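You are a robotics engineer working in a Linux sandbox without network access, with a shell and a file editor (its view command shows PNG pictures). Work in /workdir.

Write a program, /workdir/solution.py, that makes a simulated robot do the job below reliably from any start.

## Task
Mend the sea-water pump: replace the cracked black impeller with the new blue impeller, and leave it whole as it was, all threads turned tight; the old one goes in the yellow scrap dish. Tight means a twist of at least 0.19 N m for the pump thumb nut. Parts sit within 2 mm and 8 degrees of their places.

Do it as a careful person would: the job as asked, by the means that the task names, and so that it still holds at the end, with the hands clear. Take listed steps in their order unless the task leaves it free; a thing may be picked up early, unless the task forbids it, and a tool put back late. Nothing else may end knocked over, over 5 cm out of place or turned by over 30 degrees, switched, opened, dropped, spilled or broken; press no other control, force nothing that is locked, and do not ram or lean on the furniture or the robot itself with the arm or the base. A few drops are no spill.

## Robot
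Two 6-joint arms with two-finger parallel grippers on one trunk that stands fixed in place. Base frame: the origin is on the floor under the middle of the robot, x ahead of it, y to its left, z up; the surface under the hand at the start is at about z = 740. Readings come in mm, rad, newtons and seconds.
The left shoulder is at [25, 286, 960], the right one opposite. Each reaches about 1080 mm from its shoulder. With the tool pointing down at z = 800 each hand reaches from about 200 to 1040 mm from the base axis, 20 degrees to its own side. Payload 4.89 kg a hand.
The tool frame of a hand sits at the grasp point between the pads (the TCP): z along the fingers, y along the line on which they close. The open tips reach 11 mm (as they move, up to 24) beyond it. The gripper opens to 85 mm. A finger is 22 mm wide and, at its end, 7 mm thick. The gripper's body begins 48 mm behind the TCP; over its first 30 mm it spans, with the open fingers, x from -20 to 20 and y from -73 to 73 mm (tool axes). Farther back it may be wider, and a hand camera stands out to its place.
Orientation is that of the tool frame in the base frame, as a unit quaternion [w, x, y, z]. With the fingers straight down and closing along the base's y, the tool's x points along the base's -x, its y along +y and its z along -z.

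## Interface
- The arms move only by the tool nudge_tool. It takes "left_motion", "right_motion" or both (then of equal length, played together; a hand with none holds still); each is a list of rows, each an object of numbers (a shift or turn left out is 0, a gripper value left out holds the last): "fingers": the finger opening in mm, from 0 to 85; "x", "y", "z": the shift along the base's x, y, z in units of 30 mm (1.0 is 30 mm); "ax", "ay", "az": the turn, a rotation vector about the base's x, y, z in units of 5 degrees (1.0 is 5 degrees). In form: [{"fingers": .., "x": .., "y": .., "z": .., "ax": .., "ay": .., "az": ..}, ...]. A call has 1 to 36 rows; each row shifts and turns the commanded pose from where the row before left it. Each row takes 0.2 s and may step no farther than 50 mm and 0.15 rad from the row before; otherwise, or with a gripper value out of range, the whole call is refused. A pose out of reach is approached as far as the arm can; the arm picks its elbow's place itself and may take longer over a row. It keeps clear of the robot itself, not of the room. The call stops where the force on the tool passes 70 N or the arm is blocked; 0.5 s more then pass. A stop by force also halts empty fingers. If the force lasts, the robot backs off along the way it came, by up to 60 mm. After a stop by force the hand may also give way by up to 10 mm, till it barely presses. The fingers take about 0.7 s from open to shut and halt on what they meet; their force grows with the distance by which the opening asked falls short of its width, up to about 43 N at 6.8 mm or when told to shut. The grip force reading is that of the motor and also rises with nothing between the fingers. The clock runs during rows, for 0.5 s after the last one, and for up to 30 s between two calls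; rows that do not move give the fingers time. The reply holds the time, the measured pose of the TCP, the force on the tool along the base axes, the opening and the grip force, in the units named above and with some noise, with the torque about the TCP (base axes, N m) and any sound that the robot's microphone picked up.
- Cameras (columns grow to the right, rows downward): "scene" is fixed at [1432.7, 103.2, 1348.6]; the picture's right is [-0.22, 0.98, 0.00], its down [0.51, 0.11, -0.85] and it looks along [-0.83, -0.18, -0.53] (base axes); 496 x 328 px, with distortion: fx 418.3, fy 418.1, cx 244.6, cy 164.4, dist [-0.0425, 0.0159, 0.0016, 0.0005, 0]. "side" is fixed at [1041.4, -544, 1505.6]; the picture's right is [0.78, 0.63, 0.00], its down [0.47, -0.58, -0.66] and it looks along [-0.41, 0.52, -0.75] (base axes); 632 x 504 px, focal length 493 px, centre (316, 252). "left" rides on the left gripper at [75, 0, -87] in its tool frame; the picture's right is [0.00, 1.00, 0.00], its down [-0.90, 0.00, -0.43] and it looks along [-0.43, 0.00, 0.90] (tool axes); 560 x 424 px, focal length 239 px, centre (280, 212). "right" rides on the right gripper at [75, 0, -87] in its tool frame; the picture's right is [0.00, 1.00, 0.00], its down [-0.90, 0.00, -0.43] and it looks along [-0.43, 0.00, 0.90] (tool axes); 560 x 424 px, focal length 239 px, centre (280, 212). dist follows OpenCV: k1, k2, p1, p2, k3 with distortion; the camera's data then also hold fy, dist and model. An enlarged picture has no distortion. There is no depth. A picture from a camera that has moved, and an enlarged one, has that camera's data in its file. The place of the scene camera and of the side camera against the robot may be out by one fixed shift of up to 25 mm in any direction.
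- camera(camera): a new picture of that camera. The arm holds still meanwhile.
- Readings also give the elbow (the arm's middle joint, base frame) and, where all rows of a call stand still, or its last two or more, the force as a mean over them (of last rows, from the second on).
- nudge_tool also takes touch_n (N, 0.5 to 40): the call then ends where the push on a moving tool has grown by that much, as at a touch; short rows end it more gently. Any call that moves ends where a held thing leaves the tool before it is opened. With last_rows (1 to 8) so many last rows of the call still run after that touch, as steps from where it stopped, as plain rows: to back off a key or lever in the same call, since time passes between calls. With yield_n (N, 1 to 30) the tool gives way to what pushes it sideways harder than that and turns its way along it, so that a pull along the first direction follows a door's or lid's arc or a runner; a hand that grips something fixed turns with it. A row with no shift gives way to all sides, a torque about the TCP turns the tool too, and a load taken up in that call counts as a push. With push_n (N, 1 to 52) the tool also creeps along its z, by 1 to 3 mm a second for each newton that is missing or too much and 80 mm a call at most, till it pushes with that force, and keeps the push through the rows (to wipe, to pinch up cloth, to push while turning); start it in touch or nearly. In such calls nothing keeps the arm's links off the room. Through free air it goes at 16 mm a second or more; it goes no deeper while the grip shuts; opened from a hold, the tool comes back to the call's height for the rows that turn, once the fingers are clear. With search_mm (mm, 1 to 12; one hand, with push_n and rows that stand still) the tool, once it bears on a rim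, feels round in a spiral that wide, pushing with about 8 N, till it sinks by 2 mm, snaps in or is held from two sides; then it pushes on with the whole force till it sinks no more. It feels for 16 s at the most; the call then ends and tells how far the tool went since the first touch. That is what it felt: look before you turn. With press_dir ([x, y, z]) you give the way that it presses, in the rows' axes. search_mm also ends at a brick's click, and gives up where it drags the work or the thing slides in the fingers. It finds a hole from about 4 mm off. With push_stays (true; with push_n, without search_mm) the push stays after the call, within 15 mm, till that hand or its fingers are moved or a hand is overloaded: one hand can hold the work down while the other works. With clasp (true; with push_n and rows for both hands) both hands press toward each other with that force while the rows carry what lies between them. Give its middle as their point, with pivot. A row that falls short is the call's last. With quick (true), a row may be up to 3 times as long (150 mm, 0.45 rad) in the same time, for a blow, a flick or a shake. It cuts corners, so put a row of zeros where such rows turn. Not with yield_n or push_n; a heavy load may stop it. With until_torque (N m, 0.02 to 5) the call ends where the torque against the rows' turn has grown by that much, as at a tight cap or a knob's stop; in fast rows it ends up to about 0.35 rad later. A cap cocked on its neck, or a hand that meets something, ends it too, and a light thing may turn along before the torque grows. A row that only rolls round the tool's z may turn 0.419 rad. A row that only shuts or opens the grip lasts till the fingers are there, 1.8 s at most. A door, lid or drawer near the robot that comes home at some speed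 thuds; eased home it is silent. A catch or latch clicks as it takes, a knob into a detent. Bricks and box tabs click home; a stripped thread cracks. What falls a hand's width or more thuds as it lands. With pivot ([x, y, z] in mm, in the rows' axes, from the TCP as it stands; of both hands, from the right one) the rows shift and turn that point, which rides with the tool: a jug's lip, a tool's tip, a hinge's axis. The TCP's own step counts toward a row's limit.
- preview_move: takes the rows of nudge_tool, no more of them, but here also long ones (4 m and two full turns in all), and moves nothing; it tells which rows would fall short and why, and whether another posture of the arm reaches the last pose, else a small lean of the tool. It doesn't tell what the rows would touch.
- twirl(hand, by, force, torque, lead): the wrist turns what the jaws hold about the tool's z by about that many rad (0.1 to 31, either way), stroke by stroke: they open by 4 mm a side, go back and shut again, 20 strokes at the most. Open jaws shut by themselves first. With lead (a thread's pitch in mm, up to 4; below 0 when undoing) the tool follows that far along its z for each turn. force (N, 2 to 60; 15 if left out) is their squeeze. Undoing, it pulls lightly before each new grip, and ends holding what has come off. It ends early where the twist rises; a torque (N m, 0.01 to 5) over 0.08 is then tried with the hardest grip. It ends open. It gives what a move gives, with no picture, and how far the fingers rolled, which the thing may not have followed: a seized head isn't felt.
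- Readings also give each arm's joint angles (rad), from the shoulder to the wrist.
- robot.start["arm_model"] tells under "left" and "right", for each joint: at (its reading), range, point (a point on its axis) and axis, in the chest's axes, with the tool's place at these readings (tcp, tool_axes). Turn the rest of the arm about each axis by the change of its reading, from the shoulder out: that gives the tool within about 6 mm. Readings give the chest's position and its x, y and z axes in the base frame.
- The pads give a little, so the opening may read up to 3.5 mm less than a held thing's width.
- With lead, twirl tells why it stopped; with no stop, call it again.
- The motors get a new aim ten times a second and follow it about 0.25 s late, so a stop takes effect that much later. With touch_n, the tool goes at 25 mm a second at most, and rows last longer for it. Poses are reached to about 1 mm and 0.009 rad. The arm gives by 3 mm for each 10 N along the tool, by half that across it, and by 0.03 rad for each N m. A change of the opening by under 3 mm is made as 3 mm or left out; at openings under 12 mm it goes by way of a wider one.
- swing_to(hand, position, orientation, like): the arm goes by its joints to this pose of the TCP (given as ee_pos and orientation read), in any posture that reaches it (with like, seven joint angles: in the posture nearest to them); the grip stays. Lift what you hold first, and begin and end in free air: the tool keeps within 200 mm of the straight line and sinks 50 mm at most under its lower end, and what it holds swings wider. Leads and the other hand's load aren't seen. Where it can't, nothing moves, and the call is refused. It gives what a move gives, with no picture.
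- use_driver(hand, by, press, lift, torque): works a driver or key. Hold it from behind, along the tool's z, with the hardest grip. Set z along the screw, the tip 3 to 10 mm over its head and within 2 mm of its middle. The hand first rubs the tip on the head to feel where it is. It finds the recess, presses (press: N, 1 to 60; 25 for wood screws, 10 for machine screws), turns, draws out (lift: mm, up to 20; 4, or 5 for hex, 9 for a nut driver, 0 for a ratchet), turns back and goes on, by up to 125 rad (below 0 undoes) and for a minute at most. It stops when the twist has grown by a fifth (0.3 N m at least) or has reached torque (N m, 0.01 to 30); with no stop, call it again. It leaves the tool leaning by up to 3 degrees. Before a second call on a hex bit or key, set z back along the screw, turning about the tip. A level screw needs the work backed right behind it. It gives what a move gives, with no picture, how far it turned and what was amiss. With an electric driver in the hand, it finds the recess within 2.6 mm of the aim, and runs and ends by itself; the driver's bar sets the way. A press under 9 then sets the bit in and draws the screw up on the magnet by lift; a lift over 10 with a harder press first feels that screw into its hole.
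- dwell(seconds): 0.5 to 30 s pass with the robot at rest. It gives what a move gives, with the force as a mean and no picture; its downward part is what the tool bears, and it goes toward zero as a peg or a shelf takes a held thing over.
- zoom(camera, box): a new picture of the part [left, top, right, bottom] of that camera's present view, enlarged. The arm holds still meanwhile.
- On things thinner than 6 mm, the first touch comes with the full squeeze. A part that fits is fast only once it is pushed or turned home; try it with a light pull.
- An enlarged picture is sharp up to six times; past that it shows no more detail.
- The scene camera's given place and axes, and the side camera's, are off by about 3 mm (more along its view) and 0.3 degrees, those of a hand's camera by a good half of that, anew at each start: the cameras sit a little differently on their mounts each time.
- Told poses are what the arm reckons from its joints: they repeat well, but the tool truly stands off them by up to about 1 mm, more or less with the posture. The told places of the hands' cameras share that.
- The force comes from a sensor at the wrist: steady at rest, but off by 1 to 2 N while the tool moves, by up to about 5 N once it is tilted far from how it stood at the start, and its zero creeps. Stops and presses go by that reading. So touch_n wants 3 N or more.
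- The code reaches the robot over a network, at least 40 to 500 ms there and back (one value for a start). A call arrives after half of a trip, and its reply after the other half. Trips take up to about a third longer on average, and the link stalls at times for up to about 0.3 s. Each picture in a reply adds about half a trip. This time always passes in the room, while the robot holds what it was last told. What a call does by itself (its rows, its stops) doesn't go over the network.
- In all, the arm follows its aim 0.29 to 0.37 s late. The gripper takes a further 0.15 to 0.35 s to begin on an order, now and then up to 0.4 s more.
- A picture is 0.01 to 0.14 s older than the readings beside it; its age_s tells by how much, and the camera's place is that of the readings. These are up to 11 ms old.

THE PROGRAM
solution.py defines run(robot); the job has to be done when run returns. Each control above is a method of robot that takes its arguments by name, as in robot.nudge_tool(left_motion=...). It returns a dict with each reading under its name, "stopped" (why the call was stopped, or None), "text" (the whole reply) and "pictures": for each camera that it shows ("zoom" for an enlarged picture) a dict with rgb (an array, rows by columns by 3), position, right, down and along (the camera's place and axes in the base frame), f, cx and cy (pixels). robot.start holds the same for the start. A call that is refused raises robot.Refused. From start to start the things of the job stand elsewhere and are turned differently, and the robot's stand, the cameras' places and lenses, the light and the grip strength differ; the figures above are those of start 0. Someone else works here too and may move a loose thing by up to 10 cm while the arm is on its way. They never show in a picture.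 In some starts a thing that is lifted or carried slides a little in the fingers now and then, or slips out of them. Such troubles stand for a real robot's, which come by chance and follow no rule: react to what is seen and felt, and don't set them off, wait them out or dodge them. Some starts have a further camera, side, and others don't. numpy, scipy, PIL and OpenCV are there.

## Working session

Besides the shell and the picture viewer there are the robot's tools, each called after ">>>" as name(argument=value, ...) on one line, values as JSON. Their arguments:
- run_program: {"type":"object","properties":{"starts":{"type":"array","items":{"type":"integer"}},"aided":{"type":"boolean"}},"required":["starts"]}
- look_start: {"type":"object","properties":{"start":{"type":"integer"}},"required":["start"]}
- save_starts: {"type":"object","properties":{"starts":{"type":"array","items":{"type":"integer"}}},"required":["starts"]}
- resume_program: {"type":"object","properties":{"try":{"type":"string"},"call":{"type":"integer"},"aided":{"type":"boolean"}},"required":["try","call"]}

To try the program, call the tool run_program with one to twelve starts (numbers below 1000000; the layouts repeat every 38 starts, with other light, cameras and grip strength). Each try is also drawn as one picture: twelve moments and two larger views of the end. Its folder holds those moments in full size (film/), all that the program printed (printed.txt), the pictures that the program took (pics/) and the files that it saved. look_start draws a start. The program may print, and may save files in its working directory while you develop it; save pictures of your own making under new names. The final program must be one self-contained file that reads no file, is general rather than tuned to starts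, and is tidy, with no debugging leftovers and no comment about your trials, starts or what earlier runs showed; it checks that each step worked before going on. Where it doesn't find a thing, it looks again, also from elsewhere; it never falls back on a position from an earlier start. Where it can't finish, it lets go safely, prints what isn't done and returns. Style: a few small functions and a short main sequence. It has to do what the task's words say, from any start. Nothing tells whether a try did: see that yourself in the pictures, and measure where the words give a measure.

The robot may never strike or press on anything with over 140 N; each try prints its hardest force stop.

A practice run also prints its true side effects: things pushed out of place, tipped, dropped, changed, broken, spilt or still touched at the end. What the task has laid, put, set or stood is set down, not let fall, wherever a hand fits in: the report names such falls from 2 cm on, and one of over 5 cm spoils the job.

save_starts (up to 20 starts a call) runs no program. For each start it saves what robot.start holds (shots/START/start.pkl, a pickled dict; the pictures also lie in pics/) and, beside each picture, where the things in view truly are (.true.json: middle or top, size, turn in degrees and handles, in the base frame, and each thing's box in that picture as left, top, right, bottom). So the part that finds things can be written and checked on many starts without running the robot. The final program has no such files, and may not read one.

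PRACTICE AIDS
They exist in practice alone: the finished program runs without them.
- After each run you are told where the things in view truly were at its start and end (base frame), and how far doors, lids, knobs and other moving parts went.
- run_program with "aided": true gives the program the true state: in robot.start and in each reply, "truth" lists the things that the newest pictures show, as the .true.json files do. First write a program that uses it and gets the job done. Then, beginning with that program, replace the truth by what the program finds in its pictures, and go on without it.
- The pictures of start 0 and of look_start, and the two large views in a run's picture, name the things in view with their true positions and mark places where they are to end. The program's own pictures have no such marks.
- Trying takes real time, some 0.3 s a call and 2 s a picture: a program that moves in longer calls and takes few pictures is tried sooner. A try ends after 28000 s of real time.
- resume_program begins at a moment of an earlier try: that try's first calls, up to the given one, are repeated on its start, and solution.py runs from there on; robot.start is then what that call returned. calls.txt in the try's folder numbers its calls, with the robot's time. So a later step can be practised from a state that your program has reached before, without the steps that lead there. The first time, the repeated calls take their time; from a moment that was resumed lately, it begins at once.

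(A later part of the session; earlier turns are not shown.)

```bash
cd /workdir && sed -n 1,420p solution.py
```

```text
"""Replace the impeller of the sea-water pump.

One arm takes off the thumb nuts, the cover and the chamber, swaps the impeller
and builds the pump up again. Things are found by fitting their outlines to the
pictures of that arm's hand camera. Lengths are in mm and angles in degrees,
unless said otherwise; a pose is a 4 x 4 matrix in the base frame.
"""
from dataclasses import dataclass, replace
from itertools import chain

import cv2
import numpy as np
from scipy.optimize import least_squares
from scipy.spatial.transform import Rotation


class Trouble(Exception):
    """A step did not work."""


# ---------------------------------------------------------------- geometry

def pose(x=0.0, y=0.0, z=0.0, yaw=0.0):
    return moved([x, y, z, 0, 0, yaw])


def moved(step):
    """The pose for a shift and a rotation vector."""
    out = np.eye(4)
    out[:3, :3] = Rotation.from_rotvec(step[3:], degrees=True).as_matrix()
    out[:3, 3] = step[:3]
    return out


def pitched(angle):
    return moved([0, 0, 0, 0, angle, 0])


def place(frame, points):
    return np.asarray(points) @ frame[:3, :3].T + frame[:3, 3]


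def yaw_of(frame):
    return np.degrees(np.arctan2(frame[1, 0], frame[0, 0]))


def tilt_of(frame):
    return np.degrees(np.arccos(np.clip(frame[2, 2], -1, 1)))


def wrap(angle, period=360.0):
    return (angle + period / 2) % period - period / 2


def turned_like(at, yaw, period):
    """The pose turned by whole periods till it is nearest to this yaw."""
    return at @ pose(yaw=period * round(wrap(yaw - yaw_of(at)) / period))


def turned(at, period):
    """The pose at each of these turns round its z axis."""
    return [at @ pose(yaw=yaw) for yaw in range(0, 360, period)]


def upright(at, z):
    """The pose stood upright, at this height."""
    return pose(*at[:2, 3], z, yaw_of(at))


def apart(a, b):
    """The level distance between two poses."""
    return np.linalg.norm(a[:2, 3] - b[:2, 3])


# ---------------------------------------------------------------- the parts
# An outline is an array of short pieces of edge, each given by its two ends.

def pieces(points):
    return np.stack([points[:-1], points[1:]], 1)


def arc(radius, z, x=0.0, span=(0, 360), step=0.8):
    a = np.radians(np.linspace(*span, max(2, int(np.radians(np.ptp(span)) * radius / step)) + 1))
    return pieces(np.c_[x + radius * np.cos(a), radius * np.sin(a), np.full(len(a), z)])


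def line(start, end, step=0.8):
    return pieces(np.linspace(start, end, max(1, round(np.linalg.norm(np.subtract(end, start)) / step)) + 1))


def around(angles, *edges):
    """The edges, repeated at these angles round the z axis."""
    return np.vstack([place(pose(yaw=angle), np.vstack(edges)) for angle in angles])


@dataclass(eq=False)
class Part:
    """A kind of thing. Its origin is the middle of its foot."""
    name: str
    outline: np.ndarray
    face: float                 # the height of the face that shows most of the outline
    period: float               # the turn after which it looks the same
    radius: float
    colour: tuple               # a ring on that face, and the least and most share of blue on it
    holds: list = None          # the hand's poses on it
    fingers: tuple = None       # the opening to go round it, the one asked to hold it, and its width
    plain: float = 0.4          # how much of the ring has to show the colour
    keyed: bool = False         # whether it has to go back turned just as it was
    soft: bool = False
    tumbles: tuple = ()         # how it looks when it has fallen over, and its pose then

    @property
    def turn(self):
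        """The turn after which it fits the same."""
        return 360 if self.keyed else self.period


STUDS = (150, 270, 30)          # their directions from the pump's axis
STUD_CIRCLE = 39.0
NUT_HEAD = (0, 0, 10)           # the middle of a nut's knurled head
KNURL = around(range(0, 360, 15), line((12.36, -1.05, 0), (11.66, 0, 0), 0.6),
               line((11.66, 0, 0), (12.36, 1.05, 0), 0.6), arc(12.41, 0, span=(5.5, 9.5)))
NUT_TOP = np.vstack([arc(3.3, 15, step=0.3), KNURL + [0, 0, 15]])
NUT_FOOT = np.vstack([arc(3.3, 0.8, step=0.3), arc(7, 0.5, step=0.3), KNURL + [0, 0, 5.2]])
NUT_SIDE = np.vstack([
    arc(7, 0.5, span=(105, 255), step=0.6), arc(7, 5.1, span=(105, 255), step=0.6),
    around((90, 270), line((7, 0, 0.5), (7, 0, 4.5), 0.4)),
    around(range(120, 241, 15), *(line((x, y, 6), (x, y, 14), 2) for x, y in ((12.36, -1), (11.66, 0), (12.36, 1))))])
COVER_TOP = np.vstack([
    arc(9, 18.85), arc(10.5, 17.35),
    around(STUDS, arc(8, 4.4, STUD_CIRCLE, (-100, 100)), arc(4.47, 5, STUD_CIRCLE), arc(3.4, 3.9, STUD_CIRCLE),
           arc(27.85, 5, span=(20, 100)))])
CHAMBER_TOP = np.vstack([
    arc(12.9, 25.4, step=1.2), arc(24.95, 25.9, step=2), arc(26.8, 25.9, step=1.2),
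    around(STUDS, arc(8, 25.3, STUD_CIRCLE, (-100, 100)), arc(4.4, 26, STUD_CIRCLE), arc(3.4, 24.75, STUD_CIRCLE),
           arc(28.5, 25.2, span=(20, 100), step=2))])
VANES = np.vstack([
    arc(7.73, 22),
    around(range(0, 360, 60), arc(10.54, 22, span=(11, 49)), arc(2.2, 22, 19.88, (-120, 120), 0.6),
           line((11, -1.5, 22), (17.5, -1.5, 22)), line((11, 1.5, 22), (17.5, 1.5, 22)))])
PLATE_RIM = around((0, 180), line((94.5, -68, 12), (94.5, 68, 12), 3), line((93, 69.4, 12), (-93, 69.4, 12), 3))
DISH_RIM = around(range(0, 360, 90), *(line((x, -42, 25), (x, 42, 25), 2) for x in (52, 55)))
PUMP_BULK = np.vstack([arc(37, 16), arc(29, 77), arc(10.5, 91), around(STUDS, arc(8, 77, STUD_CIRCLE)),
                       around((0, 180), arc(9, 68, 46))])

NUT = Part("thumb nut", NUT_TOP, face=15, period=15, radius=13, colour=(8, 0.25, 0.42),
           holds=turned(pose(z=27.5), 15), fingers=(35, 12, 24.4))
NUT.tumbles = [(replace(NUT, outline=place(rest, edges), face=face, period=period, plain=0.7), rest)
               for edges, rest, face, period in ((NUT_FOOT, pose(z=15) @ pitched(180), 12, 15),
                                                 (NUT_SIDE, pose(-10, 0, 12.4) @ pitched(90), 19, 360),
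                                                 (NUT_TOP, pose(-6, 0, 4.5) @ pitched(37.5), 16, 360))]
COVER = Part("cover", COVER_TOP, face=5, period=120, radius=47, colour=(9, 0, 0.28),    # the chamber is open there
             holds=turned(pose(z=33), 30), fingers=(33, 13, 20.8), plain=0.75, keyed=True)
CHAMBER = Part("chamber", CHAMBER_TOP, face=26, period=120, radius=57, colour=(19, 0, 0.29),
               holds=[pose(0, -9.4, 24.5, yaw) for yaw in (0, 180)], fingers=(85, 60, 75.6), keyed=True)
OLD_IMPELLER = Part("old impeller", VANES, face=22, period=60, radius=22, colour=(9.1, 0, 0.42),
                    holds=turned(pose(z=28.5, yaw=90), 60), fingers=(52, 36, 44.1))
NEW_IMPELLER = Part("new impeller", VANES, face=22, period=60, radius=22, colour=(9.1, 0.42, 1),
                    holds=turned(pose(z=28, yaw=90), 60), fingers=(52, 39, 44.1), soft=True)
PLATE = Part("pump", PLATE_RIM, face=12, period=180, radius=118, colour=(62, 0.39, 1))
DISH = Part("scrap dish", DISH_RIM, face=25, period=90, radius=75, colour=(30, 0, 0.23))

# ---------------------------------------------------------------- vision

class View:
    """A picture of a hand camera, with the camera's corrected pose."""

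    def __init__(self, picture, mount):
        self.rgb = picture["rgb"].astype(np.float32)
        self.f = picture["f"]
        self.centre = np.array([picture["cx"], picture["cy"]]) - 0.5
        self.told = np.eye(4)
        self.told[:3] = np.column_stack([picture[k] for k in ("right", "down", "along", "position")])
        self.camera = self.told @ mount
        self.slopes, self.grain = slopes(self.rgb)

    def project(self, points, camera=None):
        camera = self.camera if camera is None else camera
        seen = (points - camera[:3, 3]) @ camera[:3, :3]
        return self.centre + self.f * seen[..., :2] / np.maximum(seen[..., 2:], 1)

    def top_view(self, centre, z, half, pixel):
        """The level square round centre as seen from above (rows: y, columns: x), and its points."""
        steps = np.arange(-half, half + pixel / 2, pixel)
        points = np.stack(np.broadcast_arrays(centre[0] + steps, centre[1] + steps[:, None], z), -1)
        shrink = pixel * self.f / np.linalg.norm(self.camera[:3, 3] - [*centre[:2], z])
        smooth = cv2.GaussianBlur(self.rgb, (0, 0), 0.4 * shrink) if shrink > 1 else self.rgb
        return sample(smooth, self.project(points), np.nan), points


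def sample(image, pixels, outside=0.0):
    return cv2.remap(image, pixels.astype(np.float32), None, cv2.INTER_LINEAR, borderValue=(outside,) * 4)


def slopes(rgb):
    """The colour gradients along columns and rows, and the size of those that are only grain."""
    smooth = cv2.GaussianBlur(np.sqrt(rgb + 10), (0, 0), 1.0)
    gx, gy = (cv2.Sobel(smooth, cv2.CV_32F, dx, 1 - dx, scale=1 / 8) for dx in (1, 0))
    grain = np.nanpercentile(np.sqrt((gx ** 2 + gy ** 2).sum(-1)), 30)
    return (np.nan_to_num(gx), np.nan_to_num(gy)), max(grain, 0.01)


def candidates(view, part, z, centre, radius, count):
    """The poses, with the foot at z and within radius of centre, where the part's outline matches best."""
    pixel = max(part.radius / 60, min(radius / 100, part.radius / 14), 0.4)
    ray = view.camera[:3, 3] - [*centre, z + part.face]
    yaws = np.arange(0, part.period, np.degrees(2 * pixel / part.radius))
    outlines = np.array([place(pose(z=-part.face, yaw=yaw), part.outline) for yaw in yaws])
    outlines = (outlines[..., :2] - outlines[..., 2:] * ray[:2] / ray[2]) / pixel       # as they show on the face
    half = int(np.abs(outlines).max()) + 2
    top, points = view.top_view(centre, z + part.face, radius + half * pixel, pixel)
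    if np.isnan(top).mean() > 0.98:
        return []
    (gx, gy), grain = slopes(top)
    power = (gx ** 2 + gy ** 2).sum(-1) + (4 * grain) ** 2
    directions = np.dstack([(gy ** 2 - gx ** 2).sum(-1) / power, -2 * (gx * gy).sum(-1) / power])
    scores = []
    for outline in outlines:
        columns, rows = np.round(outline.mean(1)).astype(int).T + half
        twice = 2 * np.angle((outline[:, 1] - outline[:, 0]) @ [1, 1j])
        stencil = np.zeros((2 * half + 1, 2 * half + 1, 2), np.float32)
        np.add.at(stencil, (rows, columns), np.c_[np.cos(twice), np.sin(twice)])
        scores.append(cv2.matchTemplate(directions, stencil, cv2.TM_CCORR))
    best, turn = np.max(scores, 0), yaws[np.argmax(scores, 0)]
    points = points[half:-half, half:-half]
    found = []
    for _ in range(count):
        peak = np.unravel_index(best.argmax(), best.shape)
        found.append(pose(*points[peak][:2], z, turn[peak]))
        best[np.linalg.norm(points - points[peak], axis=-1) < max(3 * pixel + 1, radius / 10)] = -np.inf
    return found


def edges_near(view, part, at, reach):
    """For each piece of the outline: its normal in the picture, the nearest edge along it, and that edge's weight."""
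    ends = view.project(place(at, part.outline))
    pixels, along = ends.mean(1), ends[:, 1] - ends[:, 0]
    along /= np.linalg.norm(along, axis=1, keepdims=True) + 1e-9
    normal = along[:, ::-1] * [1, -1]
    steps = np.arange(-np.ceil(2 * reach) - 1, np.ceil(2 * reach) + 2) / 2
    gx, gy = (sample(g, pixels[:, None] + steps[:, None] * normal[:, None]) for g in view.slopes)
    across, lengthwise = (np.linalg.norm(gx * d[:, :1, None] + gy * d[:, 1:, None], axis=-1) for d in (normal, along))
    before, here, after = across[:, :-2], across[:, 1:-1], across[:, 2:]
    clear = np.maximum(here - 1.5 * lengthwise[:, 1:-1], 0) * (here >= before) * (here > after)
    weight = clear ** 2 / (clear ** 2 + (2.5 * view.grain) ** 2)
    peak = np.arange(len(pixels)), (clear * np.exp(-(steps[1:-1] / reach) ** 2)).argmax(1)
    shift = (before - after)[peak] / np.minimum((before - 2 * here + after)[peak], -1e-9) / 4
    return normal, pixels + (steps[1:-1][peak[1]] + np.clip(shift, -0.3, 0.3))[:, None] * normal, weight[peak]


def fit(view, part, guess, spread):
    """Move the guess till the outline lies on the picture's edges; gives the pose and the share that does.

    spread tells how far the guess may be off in each of its shifts and turns; 0 holds one fixed.
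    """
    def pixels(step):
        return view.project(place(guess @ moved(step), middles))

    middles = part.outline.mean(1)
    per_mm = view.f / np.linalg.norm(guess[:3, 3] - view.camera[:3, 3])
    step, prior = np.zeros(6), np.diag(1 / np.maximum(spread, 1e-4) ** 2)
    for reach in (max(1.5, part.radius / 25), max(1.1, part.radius / 50), 1.1, 0.8, 0.6, 0.4, 0.4):
        reach = max(reach * per_mm, 1 + reach)
        normal, edge, weight = edges_near(view, part, guess @ moved(step), reach)
        here = pixels(step)
        rates = np.column_stack([((pixels(step + 0.01 * unit) - here) * normal).sum(1) / 0.01 for unit in np.eye(6)])
        start, gap = step, ((edge - here) * normal).sum(1)
        for _ in range(6):
            miss = gap - rates @ (step - start)
            trust = weight * 100 / len(gap) / (miss ** 2 + (0.3 * reach) ** 2)
            step = step + np.linalg.solve(rates.T * trust @ rates + prior, rates.T @ (trust * miss) - prior @ step)
    at = guess @ moved(step)
    _, edge, weight = edges_near(view, part, at, reach)
    return at, float(np.mean(weight * (np.linalg.norm(edge - pixels(step), axis=1) < 0.6 * reach)))


def blue_share(rgb):
    return rgb[..., 2] / (rgb.sum(-1) + 1)


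def has_colour(view, part, at):
    ring, least, most = part.colour
    shares = blue_share(sample(view.rgb, view.project(place(at, arc(ring, part.face)[:, 0]))[None], np.nan))
    return np.mean((shares >= least) & (shares <= most)) > part.plain


def faces_camera(view, at):
    """Whether an outline at this pose shows broadly; seen edge-on, it would fit any straight edge."""
    ray = view.camera[:3, 3] - at[:3, 3]
    return ray @ at[:3, 2] > 0.3 * np.linalg.norm(ray)


LEVEL = (3, 3, 0, 0, 0, 5)
UPRIGHT = (3, 3, 3, 0, 0, 5)
ROLLED = (3, 3, 0, 8, 0, 5)
GRIPPED = (2, 2, 1, 1.5, 1.5, 3)
ASKEW = (3, 3, 6, 10, 10, 5)
LEANS = [pose(yaw=way) @ pitched(tilt) @ pose(yaw=-way) for tilt in (15, 30, 48) for way in range(0, 360, 45)]
NUDGES = [moved(angle * axis) for angle in (-8, -4, 4, 8) for axis in np.eye(6)[3:]]


def ranked(view, part, guesses, spread):
    """The fits from these guesses that can be the part, the best first."""
    fits = sorted((fit(view, part, guess, spread) for guess in guesses), key=lambda found: -found[1])
    return [(at, share) for at, share in fits if faces_camera(view, at) and has_colour(view, part, at)]


def match(view, part, levels, centre, radius, spread=LEVEL):
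    """The best fit of the part, standing at one of the levels near centre, and the share of it that shows."""
    guesses = [guess for z in levels for guess in candidates(view, part, z, centre, radius, 4)]
    return (ranked(view, part, guesses, spread) + [(None, 0.0)])[0]


def match_loose(view, part, levels, near, radius):
    """As match, for a part near this pose that may also have fallen over or lean on something."""
    looks, centre = [(part, np.eye(4)), *part.tumbles], near[:2, 3]
    fits = [(*match(view, look, levels, centre, radius, LEVEL if look is part else ROLLED), rest)
            for look, rest in looks]
    for look, rest in looks[:2] if max(found[1] for found in fits) < 0.6 else []:
        raised = candidates(view, look, np.mean(levels) + 6, centre, radius, 3)
        guesses = [near] + [at @ pose(z=look.face) @ lean @ pose(z=-look.face) for at in raised for lean in LEANS]
        for _ in range(4):
            leaning = ranked(view, look, guesses, ASKEW)[:2]
            fits += [(at, share - 0.1, rest) for at, share in leaning]
            guesses = [at @ nudge for at, _ in leaning for nudge in NUDGES]
    at, share, rest = max(fits, key=lambda found: found[1])
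    return at if at is None else at @ rest, share

# ---------------------------------------------------------------- the arm

FLIP = pitched(180)                     # from the tool's frame to the hand's, whose z points up
CLEAR = 890.0                           # the hand's height at which what it holds clears the pump
REACH = 896.0                           # from the arm's base, at that height
WRIST_RANGE = 160                       # either way
WRIST_OFFSET = 133                      # of the hand from the plane of its arm, inwards
WRIST = np.array([0, 0, 242])           # in the hand's frame
PADS = np.array([0, 0, -18])            # where they press, in the hand's frame
LEAN = 18                               # how far the hand may lean towards its camera
FINEST = np.array([1.15] * 3 + [0.52] * 3)      # the smallest shifts and turns that the arm makes


def roll(angle, step=23.5):
    """Rows that turn the hand about its axis; above 0 is the way that undoes a nut."""
    count = int(np.ceil(abs(angle) / step))
    return [{"az": float(angle / count / 5)} for _ in range(count)]


def gap(start, end):
    """The shift and the rotation vector from one pose to another, in the base's axes."""
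    turn = Rotation.from_matrix(end[:3, :3] @ start[:3, :3].T)
    return np.r_[end[:3, 3] - start[:3, 3], turn.as_rotvec(degrees=True)]


def shifted(at, step):
    """The pose after a shift and a turn on the spot, in the base's axes."""
    out = moved(step) @ at
    out[:3, 3] = at[:3, 3] + step[:3]
    return out


def clearance(hand, opening, points):
    """How far the nearest of the points is from the gripper, which widens upwards."""
    x, y, z = place(np.linalg.inv(hand), points).T
    half_x = np.interp(z, (10, 20, 70, 75), (11, 20, 20, 100))
    half_y = np.interp(z, (12, 20, 60), (8 + opening / 2, 25 + opening / 2, 63 + opening / 8))
    return np.max([abs(x) - half_x, abs(y) - half_y, -23 - z], 0).min()


def righting(held):
    """The lean of the hand that brings what it holds nearest to upright."""
    return pitched(np.clip(np.degrees(np.arctan2(-held[0, 2], held[2, 2])), -LEAN, 65))


class Arm:
    """One arm, used with the fingers pointing down."""
    KEYS = ("x", "y", "z", "ax", "ay", "az")
    UNITS = np.array([30, 30, 30, 5, 5, 5])

    def __init__(self, robot, side):
        self.robot, self.side = robot, side
        self.reply = dict(robot.start)
        self.base = np.array(robot.start["arm_model"][side]["point"][0][:2])
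        self.aim = self.hand            # the commanded pose
        self.dropped = False            # whether what it held has slipped out
        self.bumps = []                 # where the finger tips were when they met something
        self.mount = np.eye(4)          # the correction to the camera's told pose
        self.whole = View(robot.start["pictures"][side], self.mount)
        self.camera = np.linalg.inv(self.hand) @ self.whole.told

    def read(self, name):
        return self.reply[f"{self.side}_{name}"]

    @property
    def hand(self):
        tool = pose(*self.read("ee_pos"))
        tool[:3, :3] = Rotation.from_quat(np.roll(self.read("orientation"), -1)).as_matrix()
        return tool @ FLIP

    def distance(self, points):
        return np.linalg.norm(np.asarray(points)[..., :2] - self.base, axis=-1)

    def within_reach(self, at):
        """The pose, drawn towards the arm's base if it is too far from it."""
        return pose(*(at[:2, 3] - self.base) * min(REACH / self.distance(at[:3, 3]) - 1, 0)) @ at

    def heading(self, at):
        """The hand's yaw at this place with the wrist in the middle of its range."""
        x, y = at[:2, 3] - self.base
        return np.degrees(np.arctan2(y, x) + np.sign(self.base[1]) * np.arcsin(WRIST_OFFSET / np.hypot(x, y)))

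    def wrist(self, at):
        return wrap(yaw_of(at) - self.heading(at))

    def play(self, rows, **options):
        """Run the rows; tells whether a touch or a twist that the options ask for stopped them."""
        self.reply.update(self.robot.nudge_tool(**{f"{self.side}_motion": rows}, **options))
        stop = self.reply["stopped"] or ""
        for row in rows:
            self.aim = shifted(self.aim, self.UNITS * [row.get(key, 0) for key in self.KEYS])
        if stop or "out of reach" in self.reply["text"]:
```

```bash
cd /workdir && sed -n 420,1031p solution.py | head -330
```

```text
        if stop or "out of reach" in self.reply["text"]:
            self.aim = self.hand
        if "left the tool" in stop:
            self.dropped = True
            raise Trouble("a part slipped out of the fingers")
        if stop and not options or "blocked" in stop:
            raise Trouble("the hand met something on its way")
        return bool(stop)

    def move(self, target, step=45, fingers=None, **options):
        """Go straight to the target, in rows of about this step; a large turn is made first, on the spot."""
        turn = self.heading(target) + self.wrist(target) - self.heading(self.aim) - self.wrist(self.aim)
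        rows = roll(turn if abs(turn) > 45 else 0)
        way = gap(self.aim @ pose(yaw=turn if rows else 0), target)
        count = min(int(max(np.linalg.norm(way[:3]) / step, np.linalg.norm(way[3:]) / 8)) + 1, 36 - len(rows))
        rows += [dict(zip(self.KEYS, (way / self.UNITS / count).tolist()))] * count
        if fingers is not None:
            rows[0] = {**rows[0], "fingers": fingers}
        return self.play(rows, **options)

    def creep(self, target):
        """Go slowly to a target close to things, without touching any."""
        if self.move(target, 5, touch_n=6):
            self.bumps += [place(self.hand, [0, side * (self.read("width") / 2 + 4), -23]) for side in (-1, 1)]
            raise Trouble("something is in the way of the fingers")

    def trim(self, target):
        """Take note of what the hand is off a target that it went to, so that later moves make up for it."""
        self.aim = shifted(target, np.round(gap(target, self.hand) / FINEST / 1.1) * FINEST)

    def shove(self, target):
        """Go slowly to a target at this height against a drag, making up for what the arm gives; then ease off."""
        for _ in range(3):
            self.move(pose(*(target - self.hand)[:2, 3]) @ self.aim, 3)
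        self.move(pose(*(self.hand - self.aim)[:2, 3]) @ self.aim, 3)

    def rise(self, z, step=45, **options):
        """Go straight up to this height, if the hand is lower."""
        return self.aim[2, 3] < z - 2 and self.move(upright(self.aim, z), step, **options)

    def grip(self, opening):
        self.play([{"fingers": opening}])
        self.dropped = False

    def holds(self, part):
        """Whether the fingers press on something that may be the part, which gives if it is soft."""
        _, asked, width = part.fingers
        return asked + (-3 if part.soft else 2) < self.read("width") < width + 5 and self.read("grasp_force") > 0.4

    def look(self, at=None, radius=0.0):
        """A picture of the hand's camera, enlarged to the circle of this radius round a point if one is given."""
        if at is None:
            self.reply.update(self.robot.camera(camera=self.side))
            return View(self.reply["pictures"][self.side], self.mount)
        pixels = self.whole.project(arc(radius, 0)[:, 0] + at, self.hand @ self.camera)
        size = np.array(self.whole.rgb.shape[1::-1])
        half = size / 2 * np.clip((np.ptp(pixels, axis=0) / size).max(), 1 / 6, 0.95)
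        middle = np.clip((pixels.max(0) + pixels.min(0)) / 2, half, size - half)
        self.reply.update(self.robot.zoom(camera=self.side, box=np.r_[middle - half, middle + half].round(1).tolist()))
        return View(self.reply["pictures"]["zoom"], self.mount)


# ---------------------------------------------------------------- the job

TABLE, MAT, DISH_FLOOR, PLATE_TOP, STUD_TOP = 740.0, 749.0, 753.0, 761.0, 837.0
ON_TOP = 785.0          # what lies higher than this lies on the pump
NUT_TURNS = 6.2         # from the start of the thread to the seat, at 1 mm a turn
TWIST = 0.3             # N m; the nuts are turned this tight
SEEN = 0.4              # the share of an outline that has to show
LOOKOUTS = ((-130, 30, 1030), (-290, 0, 1030), (-130, 70, 920), (-130, 0, 920), (-40, 90, 920),
            (-260, 70, 920), (-260, 0, 920), (-20, 0, 960), (-130, 30, 1130))    # x and y are from the pump


@dataclass(eq=False)
class Item:
    """One loose part of the pump."""
    part: Part
    seat: np.ndarray            # its place, in the pump's frame
    entry: float                # how far over that it first meets the studs or the shaft
    aside: tuple                # where, from the pump, it is best laid down
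    on_pump: bool = True
    at: np.ndarray = None       # where it last lay
    spot: np.ndarray = None     # where there is room for it
    held: np.ndarray = None     # its pose in the hand

    def hand_for(self, goal, lift=0.0):
        """The upright pose of the hand that holds the item this far over the goal."""
        hand = pose(yaw=yaw_of(goal) - yaw_of(self.held))
        return pose(*goal[:3, 3] + [0, 0, lift] - place(hand, self.held[:3, 3])) @ hand


class Job:
    """The steps of the repair, and what is known of the things."""

    def __init__(self, robot):
        self.arms = [Arm(robot, "right"), Arm(robot, "left")]
        self.pump = None        # its pose: on the mat, under its axis
        self.home = None        # where it stood, if it had to be pulled closer
        self.dish = None
        self.load = None        # the item that is being carried
        self.misses = []        # where the fingers closed on nothing, since they last held something
        self.nuts = [Item(NUT, pose(yaw=angle) @ pose(STUD_CIRCLE, 0, 77, -angle), 11, (-30, 129)) for angle in STUDS]
        self.cover = Item(COVER, pose(z=72), 16, (-270, 130))
        self.chamber = Item(CHAMBER, pose(z=46), 42, (-170, 20))
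        self.old = Item(OLD_IMPELLER, pose(z=46), 22, (-130, 90))
        self.new = Item(NEW_IMPELLER, pose(z=46), 22, (-130, 90), on_pump=False)
        self.items = self.nuts + [self.cover, self.chamber, self.old, self.new]

    # ------------------------------------------------------------ getting about

    def travel(self, target, fingers=85, step=45):
        """Go to the target, crossing at a height that clears the pump; empty fingers open on the way."""
        arm, fingers = self.arm, None if self.load else fingers
        if apart(arm.aim, target) > 3:
            arm.rise(CLEAR, step)
            if target[2, 3] < CLEAR:
                arm.move(upright(target, CLEAR), step, fingers)
        arm.move(target, step, fingers)

    @staticmethod
    def stand_aside(arm):
        arm.rise(1100)
        arm.move(pose(420, arm.base[1] * 1.15, 1100))

    # ------------------------------------------------------------ finding things

    def levels(self, part, near):
        """The heights at which the part may stand near this pose."""
        if part is PLATE:
            return [MAT]
        if near[2, 3] > ON_TOP:
            return next([MAT + item.seat[2, 3], STUD_TOP] for item in self.items if item.part is part)
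        x, y, _ = place(np.linalg.inv(self.pump), near[:3, 3])
        off_plate, off_mat = max(abs(x) - 95, abs(y) - 70), max(abs(x) - 420, abs(y - 25) - 165)
        beside = {MAT: max(off_mat, -off_plate), PLATE_TOP: off_plate, TABLE: -off_mat}
        return [z for z in beside if beside[z] < 10]

    def sightings(self, part, last, spread):
        """Look round from one place after another, and give each pose where the part may be, once."""
        x, y = (REACH - 30, -40) if self.pump is None else self.pump[:2, 3]
        known = [item.at for item in self.items if item.part is part and not item.on_pump and item.at is not None]
        for dx, dy, z in LOOKOUTS:
            self.travel(pose(x + dx, y + dy, z))
            view = self.arm.look()
            regions = [] if last is None else [(last[:2, 3], 110)]
            for centre, radius in regions + [(view.camera[:2, 3] + [0.2 * (z - MAT), 0], z - MAT - 20)]:
                for at, share in ranked(view, part, candidates(view, part, MAT, centre, radius, 8), spread):
                    fresh, clear_of_leaflet = all(apart(at, other) > 18 for other in known), at[1, 3] > y - 135
                    if fresh and clear_of_leaflet and share > (0.52 if part is PLATE else 0.22):
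                        known.append(at)
                        yield at

    def see(self, part, near, levels, radius, spread):
        """The part's pose in an enlarged picture from where the hand is, or None."""
        view = self.arm.look(place(near, [0, 0, part.face]), part.radius + min(radius, 10))
        if spread is ASKEW:
            at, share = match_loose(view, part, levels, near, radius)
        else:
            at, share = match(view, part, levels, near[:2, 3], radius, spread)
        return at if share > SEEN else None

    def find(self, part, last, *likely, spread=LEVEL):
        """The pose of a part: where it last was, near another likely pose, or wherever it is now."""
        for guess in chain([] if last is None else [last], likely, self.sightings(part, last, spread)):
            for _ in range(3):
                self.travel(self.arm.within_reach(pose(*guess[:2, 3] + [20, 0], CLEAR)), step=30 if self.load else 45)
                at = self.see(part, guess, self.levels(part, guess), 20, ASKEW if part.holds else spread)
                if at is None or part.holds and sum(apart(at, miss) < 8 for miss in self.misses) > 1:
                    break
                if apart(at, guess) < 4:
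                    return turned_like(at, 0 if last is None else yaw_of(last), part.period)
                guess = at
        raise Trouble(f"the {part.name} is not to be found")

    def find_pump(self):
        self.pump = self.find(PLATE, self.pump)

    def lift_off_seat(self, item):
        """How far over its seat the item is, if it is on its studs or shaft; else None."""
        if item.on_pump:
            self.find_pump()
            seat = self.pump @ item.seat
            at = self.see(item.part, seat, [seat[2, 3], seat[2, 3] + 6], 6, UPRIGHT)
            if at is not None and apart(at, seat) < 3 and at[2, 3] > seat[2, 3] - 2:
                return at[2, 3] - seat[2, 3]
        return None

    def seated(self, item):
        lift = self.lift_off_seat(item)
        return lift is not None and lift < 2

    def free_mat(self):
        """A map of where the mat round the pump is free, and its points, 3 mm apart."""
        self.travel(pose(*self.pump[:2, 3] + [-170, 30], 1030))
        top, points = self.arm.look().top_view(self.pump[:2, 3], MAT, 360, 3)
        away = np.linalg.norm(points - self.pump[:3, 3], axis=-1)
        mat = np.nanmedian(top[(away > 120) & (away < 140)], axis=0)
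        free = (np.abs(blue_share(top) - blue_share(mat)) < 0.05) & (top.sum(-1) > 0.4 * mat.sum())
        return cv2.medianBlur(free.astype(np.uint8), 3), points

    def free_spot(self, item):
        """A spot on the mat for the item, away from the leaflet, that leaves room for the larger ones to come."""
        free, points = self.free_mat()
        to_nuts = np.min([np.linalg.norm(points - nut.at[:3, 3], axis=-1) for nut in self.nuts
                          if nut.at is not None and not nut.on_pump] + [np.full(free.shape, np.inf)], axis=0)
        free[to_nuts < NUT.radius] = 0      # they are as grey as the mat
        offset = (points - self.pump[:3, 3])[..., :2]
        barred = (self.arm.distance(points) > REACH - 20) | (np.linalg.norm(offset, axis=-1) < 120)
        larger = [other for other in (self.chamber, self.cover)
                  if other.spot is None and other.part.radius > item.part.radius]
        for each in larger + [item]:
            room = 3 * cv2.distanceTransform(free, cv2.DIST_L2, 5) - each.part.radius
            bother = np.linalg.norm(offset - each.aside, axis=-1) + 10 * np.maximum(16 - room, 0)
            bother += 10 * np.maximum(-20 - offset[..., 1], 0) + 1e6 * (barred | (room < 5))
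            if each.part is NUT:        # it bounces if it slips
                bother += 2 * abs(offset[..., 1] - each.aside[1]) + 4 * np.maximum(70 - to_nuts, 0)
            best = np.unravel_index(bother.argmin(), room.shape)
            free[np.linalg.norm(points - points[best], axis=-1) < each.part.radius + 8] = 0
        if bother[best] > 1e6:
            raise Trouble(f"there is no room to lay down the {item.part.name}")
        return pose(*points[best], yaw_of(self.pump))

    # ------------------------------------------------------------ setting up

    def choose_arm(self):
        """Find the pump, take the nearer arm, and put the other out of the way."""
        self.stand_aside(self.arms[1])
        self.pump = next(self.sightings(PLATE, None, UPRIGHT), None)
        if self.pump is None:
            raise Trouble("the pump is not to be found")
        self.pump = turned_like(self.pump, 0, 180)
        self.arms.sort(key=lambda arm: arm.distance(self.pump[:3, 3]))
        if self.arms[0] is not self.arm:
            self.stand_aside(self.arm)

    def see_nuts(self):
        """A picture of the closed pump, and the pixels of the middles of its nuts' tops."""
        view = self.arm.look(place(self.pump, [0, 0, 92]), 62)
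        for pump in (self.pump, self.pump @ pose(yaw=180)):
            seats = [pump @ nut.seat for nut in self.nuts]
            found = [match(view, NUT, [seat[2, 3]], seat[:2, 3], 12, UPRIGHT) for seat in seats]
            if min(share for _, share in found) > SEEN:
                self.pump = pump
                return view, view.project(np.array([place(at, [0, 0, NUT.face]) for at, _ in found]))
        raise Trouble("the thumb nuts are not to be seen")

    def calibrate(self):
        """Work out how the camera sits on the hand, from pictures of the nuts with the wrist turned three ways."""
        self.pump = upright(self.find(PLATE, self.pump, spread=UPRIGHT), MAT)
        sights = []
        for yaw in (100, -100, 0):
            self.travel(self.arm.within_reach(pose(*self.pump[:2, 3], CLEAR, yaw)))
            sights.append(self.see_nuts())
        tops = np.array([place(nut.seat, [0, 0, NUT.face]) for nut in self.nuts])

        def errors(values):
            nuts = place(self.pump @ pose(*values[6:8], 0, values[8]), tops)
            pixels = [view.project(nuts, view.told @ moved(values[:6])) - seen for view, seen in sights]
            return np.r_[np.ravel(pixels) / 0.4, values[:6] / [2, 2, 2, 0.2, 0.2, 0.2]]

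        best = least_squares(errors, np.zeros(9))
        if np.abs(best.fun).max() > 8:
            raise Trouble("the pictures of the pump do not agree")
        self.arm.mount = moved(best.x[:6])

    def excess(self):
        """How much closer along x the pump has to be for the hand to reach all its nuts."""
        self.find_pump()
        beyond = max(self.arm.distance((self.pump @ nut.seat)[:3, 3]) for nut in self.nuts) - REACH
        return beyond * self.arm.distance(self.pump[:3, 3]) / (self.pump[0, 3] - self.arm.base[0])

    def pull_within_reach(self):
        """Slide the pump a little closer if it is too far, holding it across its nearest nut and its knob."""
        arm, excess = self.arm, self.excess()
        if excess < 4:
            return
        self.home = self.pump if self.home is None else self.home
        angle = min(STUDS, key=lambda stud: np.cos(np.radians(stud + yaw_of(self.pump))))
        hold = turned_like(self.pump @ pose(yaw=angle) @ pose(20.4, 0, 100, 90), 0, 180)
        self.travel(upright(hold, CLEAR), 70)
        arm.creep(hold)
        arm.grip(50)
        arm.shove(pose(-excess) @ hold)
        arm.grip(70)
        self.pump = pose(-excess) @ self.pump
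        if self.excess() > 6:
            raise Trouble("the pump does not come closer")

    # ------------------------------------------------------------ handling parts

    def obstacles(self, item):
        """Points on the things that the hand has to keep clear of when it takes the item."""
        things = [(other.part.outline, other.at) for other in self.items if other is not item and not other.on_pump]
        things += [(PLATE_RIM, self.pump), (DISH_RIM, self.dish)]
        if item.part is NUT or not item.on_pump:
            things += [(PUMP_BULK, self.pump)]
            things += [(NUT_TOP, self.pump @ nut.seat) for nut in self.nuts if nut is not item]
        return np.vstack([place(at, edges[:, 0]) for edges, at in things if at is not None] + self.arm.bumps)

    def best_hold(self, item, at):
        """The hold on the item that leaves the hand room, and from which a fallen nut can be stood up."""
        part, arm, obstacles = item.part, self.arm, self.obstacles(item)
        holds = [at @ hold for hold in part.holds]
        holds += [pose(*place(hold, PADS), yaw_of(hold)) @ pose(*-PADS) for hold in holds]      # with the hand upright
        if part is NUT:
            depth = 17.5 if tilt_of(at) < 120 else 21.5
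            grips = [pitched(lean) @ pose(-lean / 6, 0, depth) for lean in (0, -LEAN, LEAN)]
            grips += [pose(side, 0, depth) for side in (-7.5, 7.5) if tilt_of(at) > 20]     # with the pads' edges
            holds = [head @ grip for head in turned(pose(*place(at, NUT_HEAD)), 5) for grip in grips]

        def bother(hold):
            held = np.linalg.inv(hold) @ at
            return (np.interp(clearance(hold, part.fingers[0], obstacles), (-30, 0, 3, 12), (150, 25, 2, 0))
                    + max(arm.distance(place(hold, WRIST)) - REACH - 10, 0)
                    + tilt_of(righting(held) @ held) / 4 + tilt_of(hold) / 6 + abs(yaw_of(hold)) / 100)

        return min((hold for hold in holds if abs(arm.wrist(hold)) < 168), key=bother)

    def grasp(self, item, at):
        """Close the fingers on the item where it lies."""
        part, arm, hold = item.part, self.arm, self.best_hold(item, at)
        above = hold @ pose(z=30)
        self.travel(upright(above, CLEAR), part.fingers[0])
        arm.creep(above)
        arm.trim(above)
        if not item.on_pump and tilt_of(at) < 0.1:
            now = self.see(part, at, [at[2, 3]], 4, LEVEL)
            if now is None or apart(now, at) > 2:
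```

```bash
cd /workdir && sed -n 750,1031p solution.py; cat summ.py; ls runs | tail -5
```

```text
                raise Trouble(f"the {part.name} has moved")
        arm.creep(hold)
        arm.grip(part.fingers[1])
        at = turned_like(at, yaw_of(hold) - yaw_of(part.holds[0]), part.turn)
        item.held = np.linalg.inv(arm.hand) @ at
        item.held[1, 3] = (np.linalg.inv(hold) @ at)[1, 3]      # the fingers centre it

    def pick_up(self, item):
        """Find the item, on the pump or off it, take it and lift it clear."""
        part, lift = item.part, self.lift_off_seat(item)
        seat = self.pump @ item.seat
        if lift is None:
            likely = [seat] if item.on_pump or item.held is not None else []
            at = item.at = self.find(part, item.at, *likely)
            item.on_pump = at[2, 3] > ON_TOP
        else:
            at = pose(z=lift) @ seat
        if part is NUT and apart(at, seat) < 3 and tilt_of(at) < 5:
            self.unscrew(item, at[2, 3] - seat[2, 3])
        else:
            self.grasp(item, at)
        if not self.arm.holds(part):
            self.misses.append(at)
            raise Trouble(f"the {part.name} is not in the fingers")
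        self.load, self.misses = item, []
        self.lift_clear()
        if tilt_of(item.held) > 10:
            raise Trouble(f"the {part.name} is not upright in the fingers")

    def lift_clear(self):
        """Lift the load: gently, as long as it may be on the studs or the shaft."""
        arm, item = self.arm, self.load
        if item.on_pump and arm.rise(min(arm.aim[2, 3] + item.entry + 3, CLEAR), 5, touch_n=30):
            self.load = None
            raise Trouble(f"the {item.part.name} sticks")
        arm.rise(CLEAR, 25)
        item.on_pump = False

    def lower(self, goal, depth, force):
        """Lower the load onto the goal, or by depth below it, till it bears; gives how far over the goal it is."""
        self.arm.move(self.load.hand_for(goal, -depth), 2, touch_n=force)
        return self.arm.hand[2, 3] - self.load.hand_for(goal)[2, 3]

    def feel_in(self, goal):
        """Let the load feel its way onto its studs; gives how far over the goal it ends."""
        self.arm.play([{}], push_n=8, search_mm=3)
        self.arm.aim = self.arm.hand
        return self.arm.hand[2, 3] - self.load.hand_for(goal)[2, 3]

    def release(self):
        """Open the fingers and take them away upwards."""
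        self.arm.grip(self.load.part.fingers[0])
        self.load = None
        self.arm.rise(CLEAR, 20)

    def set_down(self, goal):
        """Stand the load on a level."""
        arm, item = self.arm, self.load
        goal = turned_like(goal, yaw_of(self.best_hold(item, goal) @ item.held), item.part.turn)
        self.travel(item.hand_for(goal, 35), step=30)
        if arm.move(item.hand_for(goal, 10), 5, touch_n=5):
            item.spot = None
            raise Trouble(f"something is in the way of the {item.part.name}")
        self.lower(goal, 0 if item.part.soft else 10, 4)
        item.at = goal
        self.release()

    def stand_up(self, goal):
        """Lay down a nut that is held askew, leaning the hand sideways to stand it up as far as that goes."""
        arm, item, lean = self.arm, self.load, righting(self.load.held)
        goal = pose(*goal[:3, 3], arm.heading(goal) + (105 if lean[0, 2] > 0 else -75))
        hand = goal @ lean @ pose(*-place(item.held, NUT_HEAD))
        self.travel(pose(z=90) @ goal, step=30)
        arm.move(pose(z=40) @ hand)
        arm.move(pose(z=5) @ hand, 2, touch_n=4)
        item.at = upright(hand @ item.held, goal[2, 3])
        self.release()

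    def lay_aside(self):
        item = self.load
        if item.spot is None:
            item.spot = self.free_spot(item)
        (self.stand_up if tilt_of(item.held) > 10 else self.set_down)(item.spot)

    def free_hand(self):
        """Begin afresh: lay down what the hand holds, or note where it lost it, and lift the hand clear."""
        arm, item = self.arm, self.load
        if item and arm.dropped:
            item.at = upright(arm.hand @ item.held, MAT)
            item.on_pump = apart(item.at, self.pump) < 80
            self.release()
        elif item:
            self.lift_clear()
            self.lay_aside()
        elif arm.aim[2, 3] < CLEAR - 2:
            arm.grip(min(arm.read("width") + 8, 85))
            arm.rise(CLEAR, 20)

    def check_hold(self):
        """Measure how the load sits in the fingers."""
        item, hand = self.load, self.arm.hand
        part, guess = item.part, hand @ item.held
        if part.soft:
            squash = (self.arm.read("width") - 0.4) / part.fingers[2]
            part = replace(part, outline=part.outline * [squash, 1, 1], period=180)
        at = self.see(part, guess, [guess[2, 3]], 4, GRIPPED)
        if at is None or apart(at, guess) > 3 or not -1.3 < (at - guess)[2, 3] < 2.8 or tilt_of(at) > 3:
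            raise Trouble(f"the {part.name} has slid in the fingers")
        if part.soft:       # the size at which it shows tells little of its distance
            ray = place(guess, [0, 0, part.face]) - (hand @ self.arm.camera)[:3, 3]
            at[:3, 3] -= ray * (at - guess)[2, 3] / ray[2]
        item.held = np.linalg.inv(hand) @ turned_like(at, yaw_of(guess), part.period)

    def install(self):
        """Put the load on its studs or shaft."""
        arm, item, part = self.arm, self.load, self.load.part
        self.find_pump()
        seat = turned_like(self.pump @ item.seat, arm.heading(self.pump) + yaw_of(item.held), part.turn)
        self.travel(item.hand_for(seat, item.entry + 12), step=20)
        self.check_hold()
        for lift in (item.entry + 7, item.entry + 3):
            arm.move(item.hand_for(seat, lift))
            arm.trim(item.hand_for(seat, lift))
        item.on_pump = True
        goal = pose(z=NUT_TURNS - 1) @ seat if part is NUT else seat
        left = self.lower(goal, 0 if part.soft else 3, 4)
        if left > 2.5 and part.soft:
            left = self.lower(goal, 0, 15) - item.entry / 3     # it sinks the rest of the way when it is let go
        elif left > 2.5:
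            left = self.feel_in(goal)
        if left > 2.5:
            raise Trouble(f"the {part.name} does not go on")
        if part is NUT:
            self.screw_on(seat)
        else:
            self.release()

    # ------------------------------------------------------------ the nuts

    def over_nut(self, seat, wrist):
        """The hand's pose on a nut at which the turning fingers clear the knob."""
        at = pose(*seat[:2, 3], seat[2, 3] + 33)
        return at @ pose(yaw=self.arm.heading(at) + wrist)

    def go_round_nut(self, hold):
        self.travel(pose(z=20) @ hold, 31)
        self.arm.trim(pose(z=20) @ hold)
        self.arm.creep(hold)

    def unscrew(self, nut, lift):
        """Turn the nut off, pulling lightly, and end with it in the fingers."""
        arm, seat = self.arm, self.pump @ nut.seat
        hold = self.over_nut(seat, -WRIST_RANGE)
        self.go_round_nut(hold)
        for stroke in range(11):
            unloaded = arm.read("ft_force")[2]
            arm.play([{"fingers": NUT.fingers[1]}, {"z": 0.08}] + roll(2 * WRIST_RANGE))
            if not arm.holds(NUT):
                break
            if stroke >= NUT_TURNS - lift - 1.5 and arm.read("ft_force")[2] > unloaded - 2.5:
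                nut.held = np.linalg.inv(arm.hand) @ upright(arm.hand, seat[2, 3] + NUT_TURNS + 1)
                if not arm.rise(hold[2, 3] + 8, 1.5, touch_n=5):
                    return
                arm.move(pose(z=2.4) @ self.over_nut(seat, WRIST_RANGE), 3)
            arm.play([{"fingers": 31}, {"z": -0.08}] + roll(-2 * WRIST_RANGE))
        raise Trouble("the thumb nut does not come off")

    def screw_on(self, seat):
        """Run the nut that is held on its stud down to its seat, with a light grip."""
        arm = self.arm
        turned = arm.wrist(arm.aim) + WRIST_RANGE
        arm.play([{"z": -0.03}] + roll(-turned) + [{"fingers": 31}])
        self.load = None
        while turned < 360 * (NUT_TURNS + 1):
            arm.move(self.over_nut(seat, WRIST_RANGE))
            resists = arm.play([{"fingers": 22}] + roll(-2 * WRIST_RANGE), until_torque=0.13)
            arm.grip(31)
            turned += max(WRIST_RANGE - arm.wrist(arm.aim), 90)
            if resists and turned > 360 * (NUT_TURNS - 0.8):
                break
        arm.rise(CLEAR, 20)

    def twist_nut(self, hold):
        """Turn a nut with the hardest grip, a little at a time; tells whether it twice bore the twist wanted."""
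        arm, reached = self.arm, 0
        arm.move(hold)
        unloaded = arm.read("ft_torque")[2]
        arm.grip(0)
        for _ in range(17):
            if reached < 2 and arm.holds(NUT):
                arm.play(roll(-4))
                reached += arm.read("ft_torque")[2] - unloaded > TWIST
        arm.grip(31)
        return reached == 2

    # ------------------------------------------------------------ the steps

    def take_off(self, item):
        if item.spot is None:
            item.spot = self.free_spot(item)
        self.pick_up(item)
        self.lay_aside()
        item.at = self.find(item.part, item.at)

    def in_dish(self, item):
        self.dish = self.find(DISH, self.dish)
        if item.on_pump:
            return False
        floor = pose(z=DISH_FLOOR - MAT) @ self.dish
        view = self.arm.look(floor[:3, 3], DISH.radius)
        return match(view, item.part, [floor[2, 3]], floor[:2, 3], 32)[1] > SEEN

    def scrap(self, item):
        if not self.in_dish(item):
            self.pick_up(item)
            self.dish = self.find(DISH, self.dish)
            self.set_down(pose(z=DISH_FLOOR - MAT) @ self.dish)
            if not self.in_dish(item):
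                raise Trouble(f"the {item.part.name} is not in the dish")

    def put_on(self, item):
        if not self.seated(item):
            self.pick_up(item)
            self.install()
            if not self.seated(item):
                raise Trouble(f"the {item.part.name} is not on its seat")

    def tighten(self, nut):
        self.find_pump()
        seat = self.pump @ nut.seat
        across = yaw_of(self.pump) + np.degrees(np.arctan2(nut.seat[1, 3], nut.seat[0, 3]))
        hold = turned_like(pose(*seat[:2, 3], seat[2, 3] + 29, across), self.arm.heading(seat), 180) @ pose(yaw=35)
        self.go_round_nut(hold)
        if not any(self.twist_nut(hold) for _ in range(6)) or not self.seated(nut):
            raise Trouble("the thumb nut is not tight")

    def put_pump_back(self):
        """Push the pump back if it was pulled closer, with the open fingers against the edge of its plate."""
        if self.home is None:
            return
        self.find_pump()
        if self.home[0, 3] - self.pump[0, 3] > 5:
            start, end = self.pump @ pose(-114, 0, 15), self.home @ pose(-106, 0, 15)
            self.travel(pose(z=30) @ start)
            self.arm.creep(start)
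            self.arm.shove(end)
            self.pump = self.home
            self.find_pump()
        if apart(self.pump, self.home) > 10:
            raise Trouble("the pump is not back in its place")

    def withdraw(self):
        self.travel(pose(*self.arm.aim[:2, 3] - [200, 0], 1030))

    def attempt(self, step, *items):
        """Do a step, beginning it afresh where it goes wrong; tells whether it got done."""
        for _ in range(10):
            try:
                self.free_hand()
                step(*items)
                return True
            except (Trouble, self.arm.robot.Refused) as trouble:
                print(f"Trouble: {trouble}.")
        return False


def run(robot):
    job = Job(robot)
    casing = job.nuts + [job.cover, job.chamber]
    steps = [("find the pump", job.choose_arm),
             ("measure the pump", job.calibrate),
             ("bring the pump within reach", job.pull_within_reach),
             *((f"take off the {item.part.name}", job.take_off, item) for item in casing),
             ("scrap the old impeller", job.scrap, job.old),
             *((f"put on the {item.part.name}", job.put_on, item) for item in [job.new] + casing[::-1]),
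             *(("tighten the thumb nut", job.tighten, nut) for nut in job.nuts),
             ("put the pump back", job.put_pump_back),
             ("see that the old impeller is in the dish", job.scrap, job.old)]
    while steps and job.attempt(*steps[0][1:]):
        del steps[0]
    job.attempt(job.withdraw)
    print("Not done: " + ", ".join(step[0] for step in steps) + "." if steps else "The pump is mended.")
import pickle,json,glob,numpy as np
for i in range(40):
    s=pickle.load(open(f'shots/{i}/start.pkl','rb'))
    th={}
    for f in glob.glob(f'shots/{i}/pics/*.true.json'):
        for t in json.load(open(f))['things']:
            th[(t['name'],tuple(t.get('centre',t.get('top'))))]=t
    print(i, list(s['pictures']), 'L',s['left_ee_pos'],'R',s['right_ee_pos'],'chest',s['chest position'], s['left_orientation'], s['right_orientation'])
    print('    ',' | '.join(f"{k[0].replace('pump ','')[:9]} {[int(x) for x in k[1]]} {int(t['yaw'])}" for k,t in sorted(th.items()) if 'inside' not in k[0] and 'cover' not in k[0] and 'nut' not in k[0]))
061_start507
061_start508
061_start509
061_start510
061_start511
```

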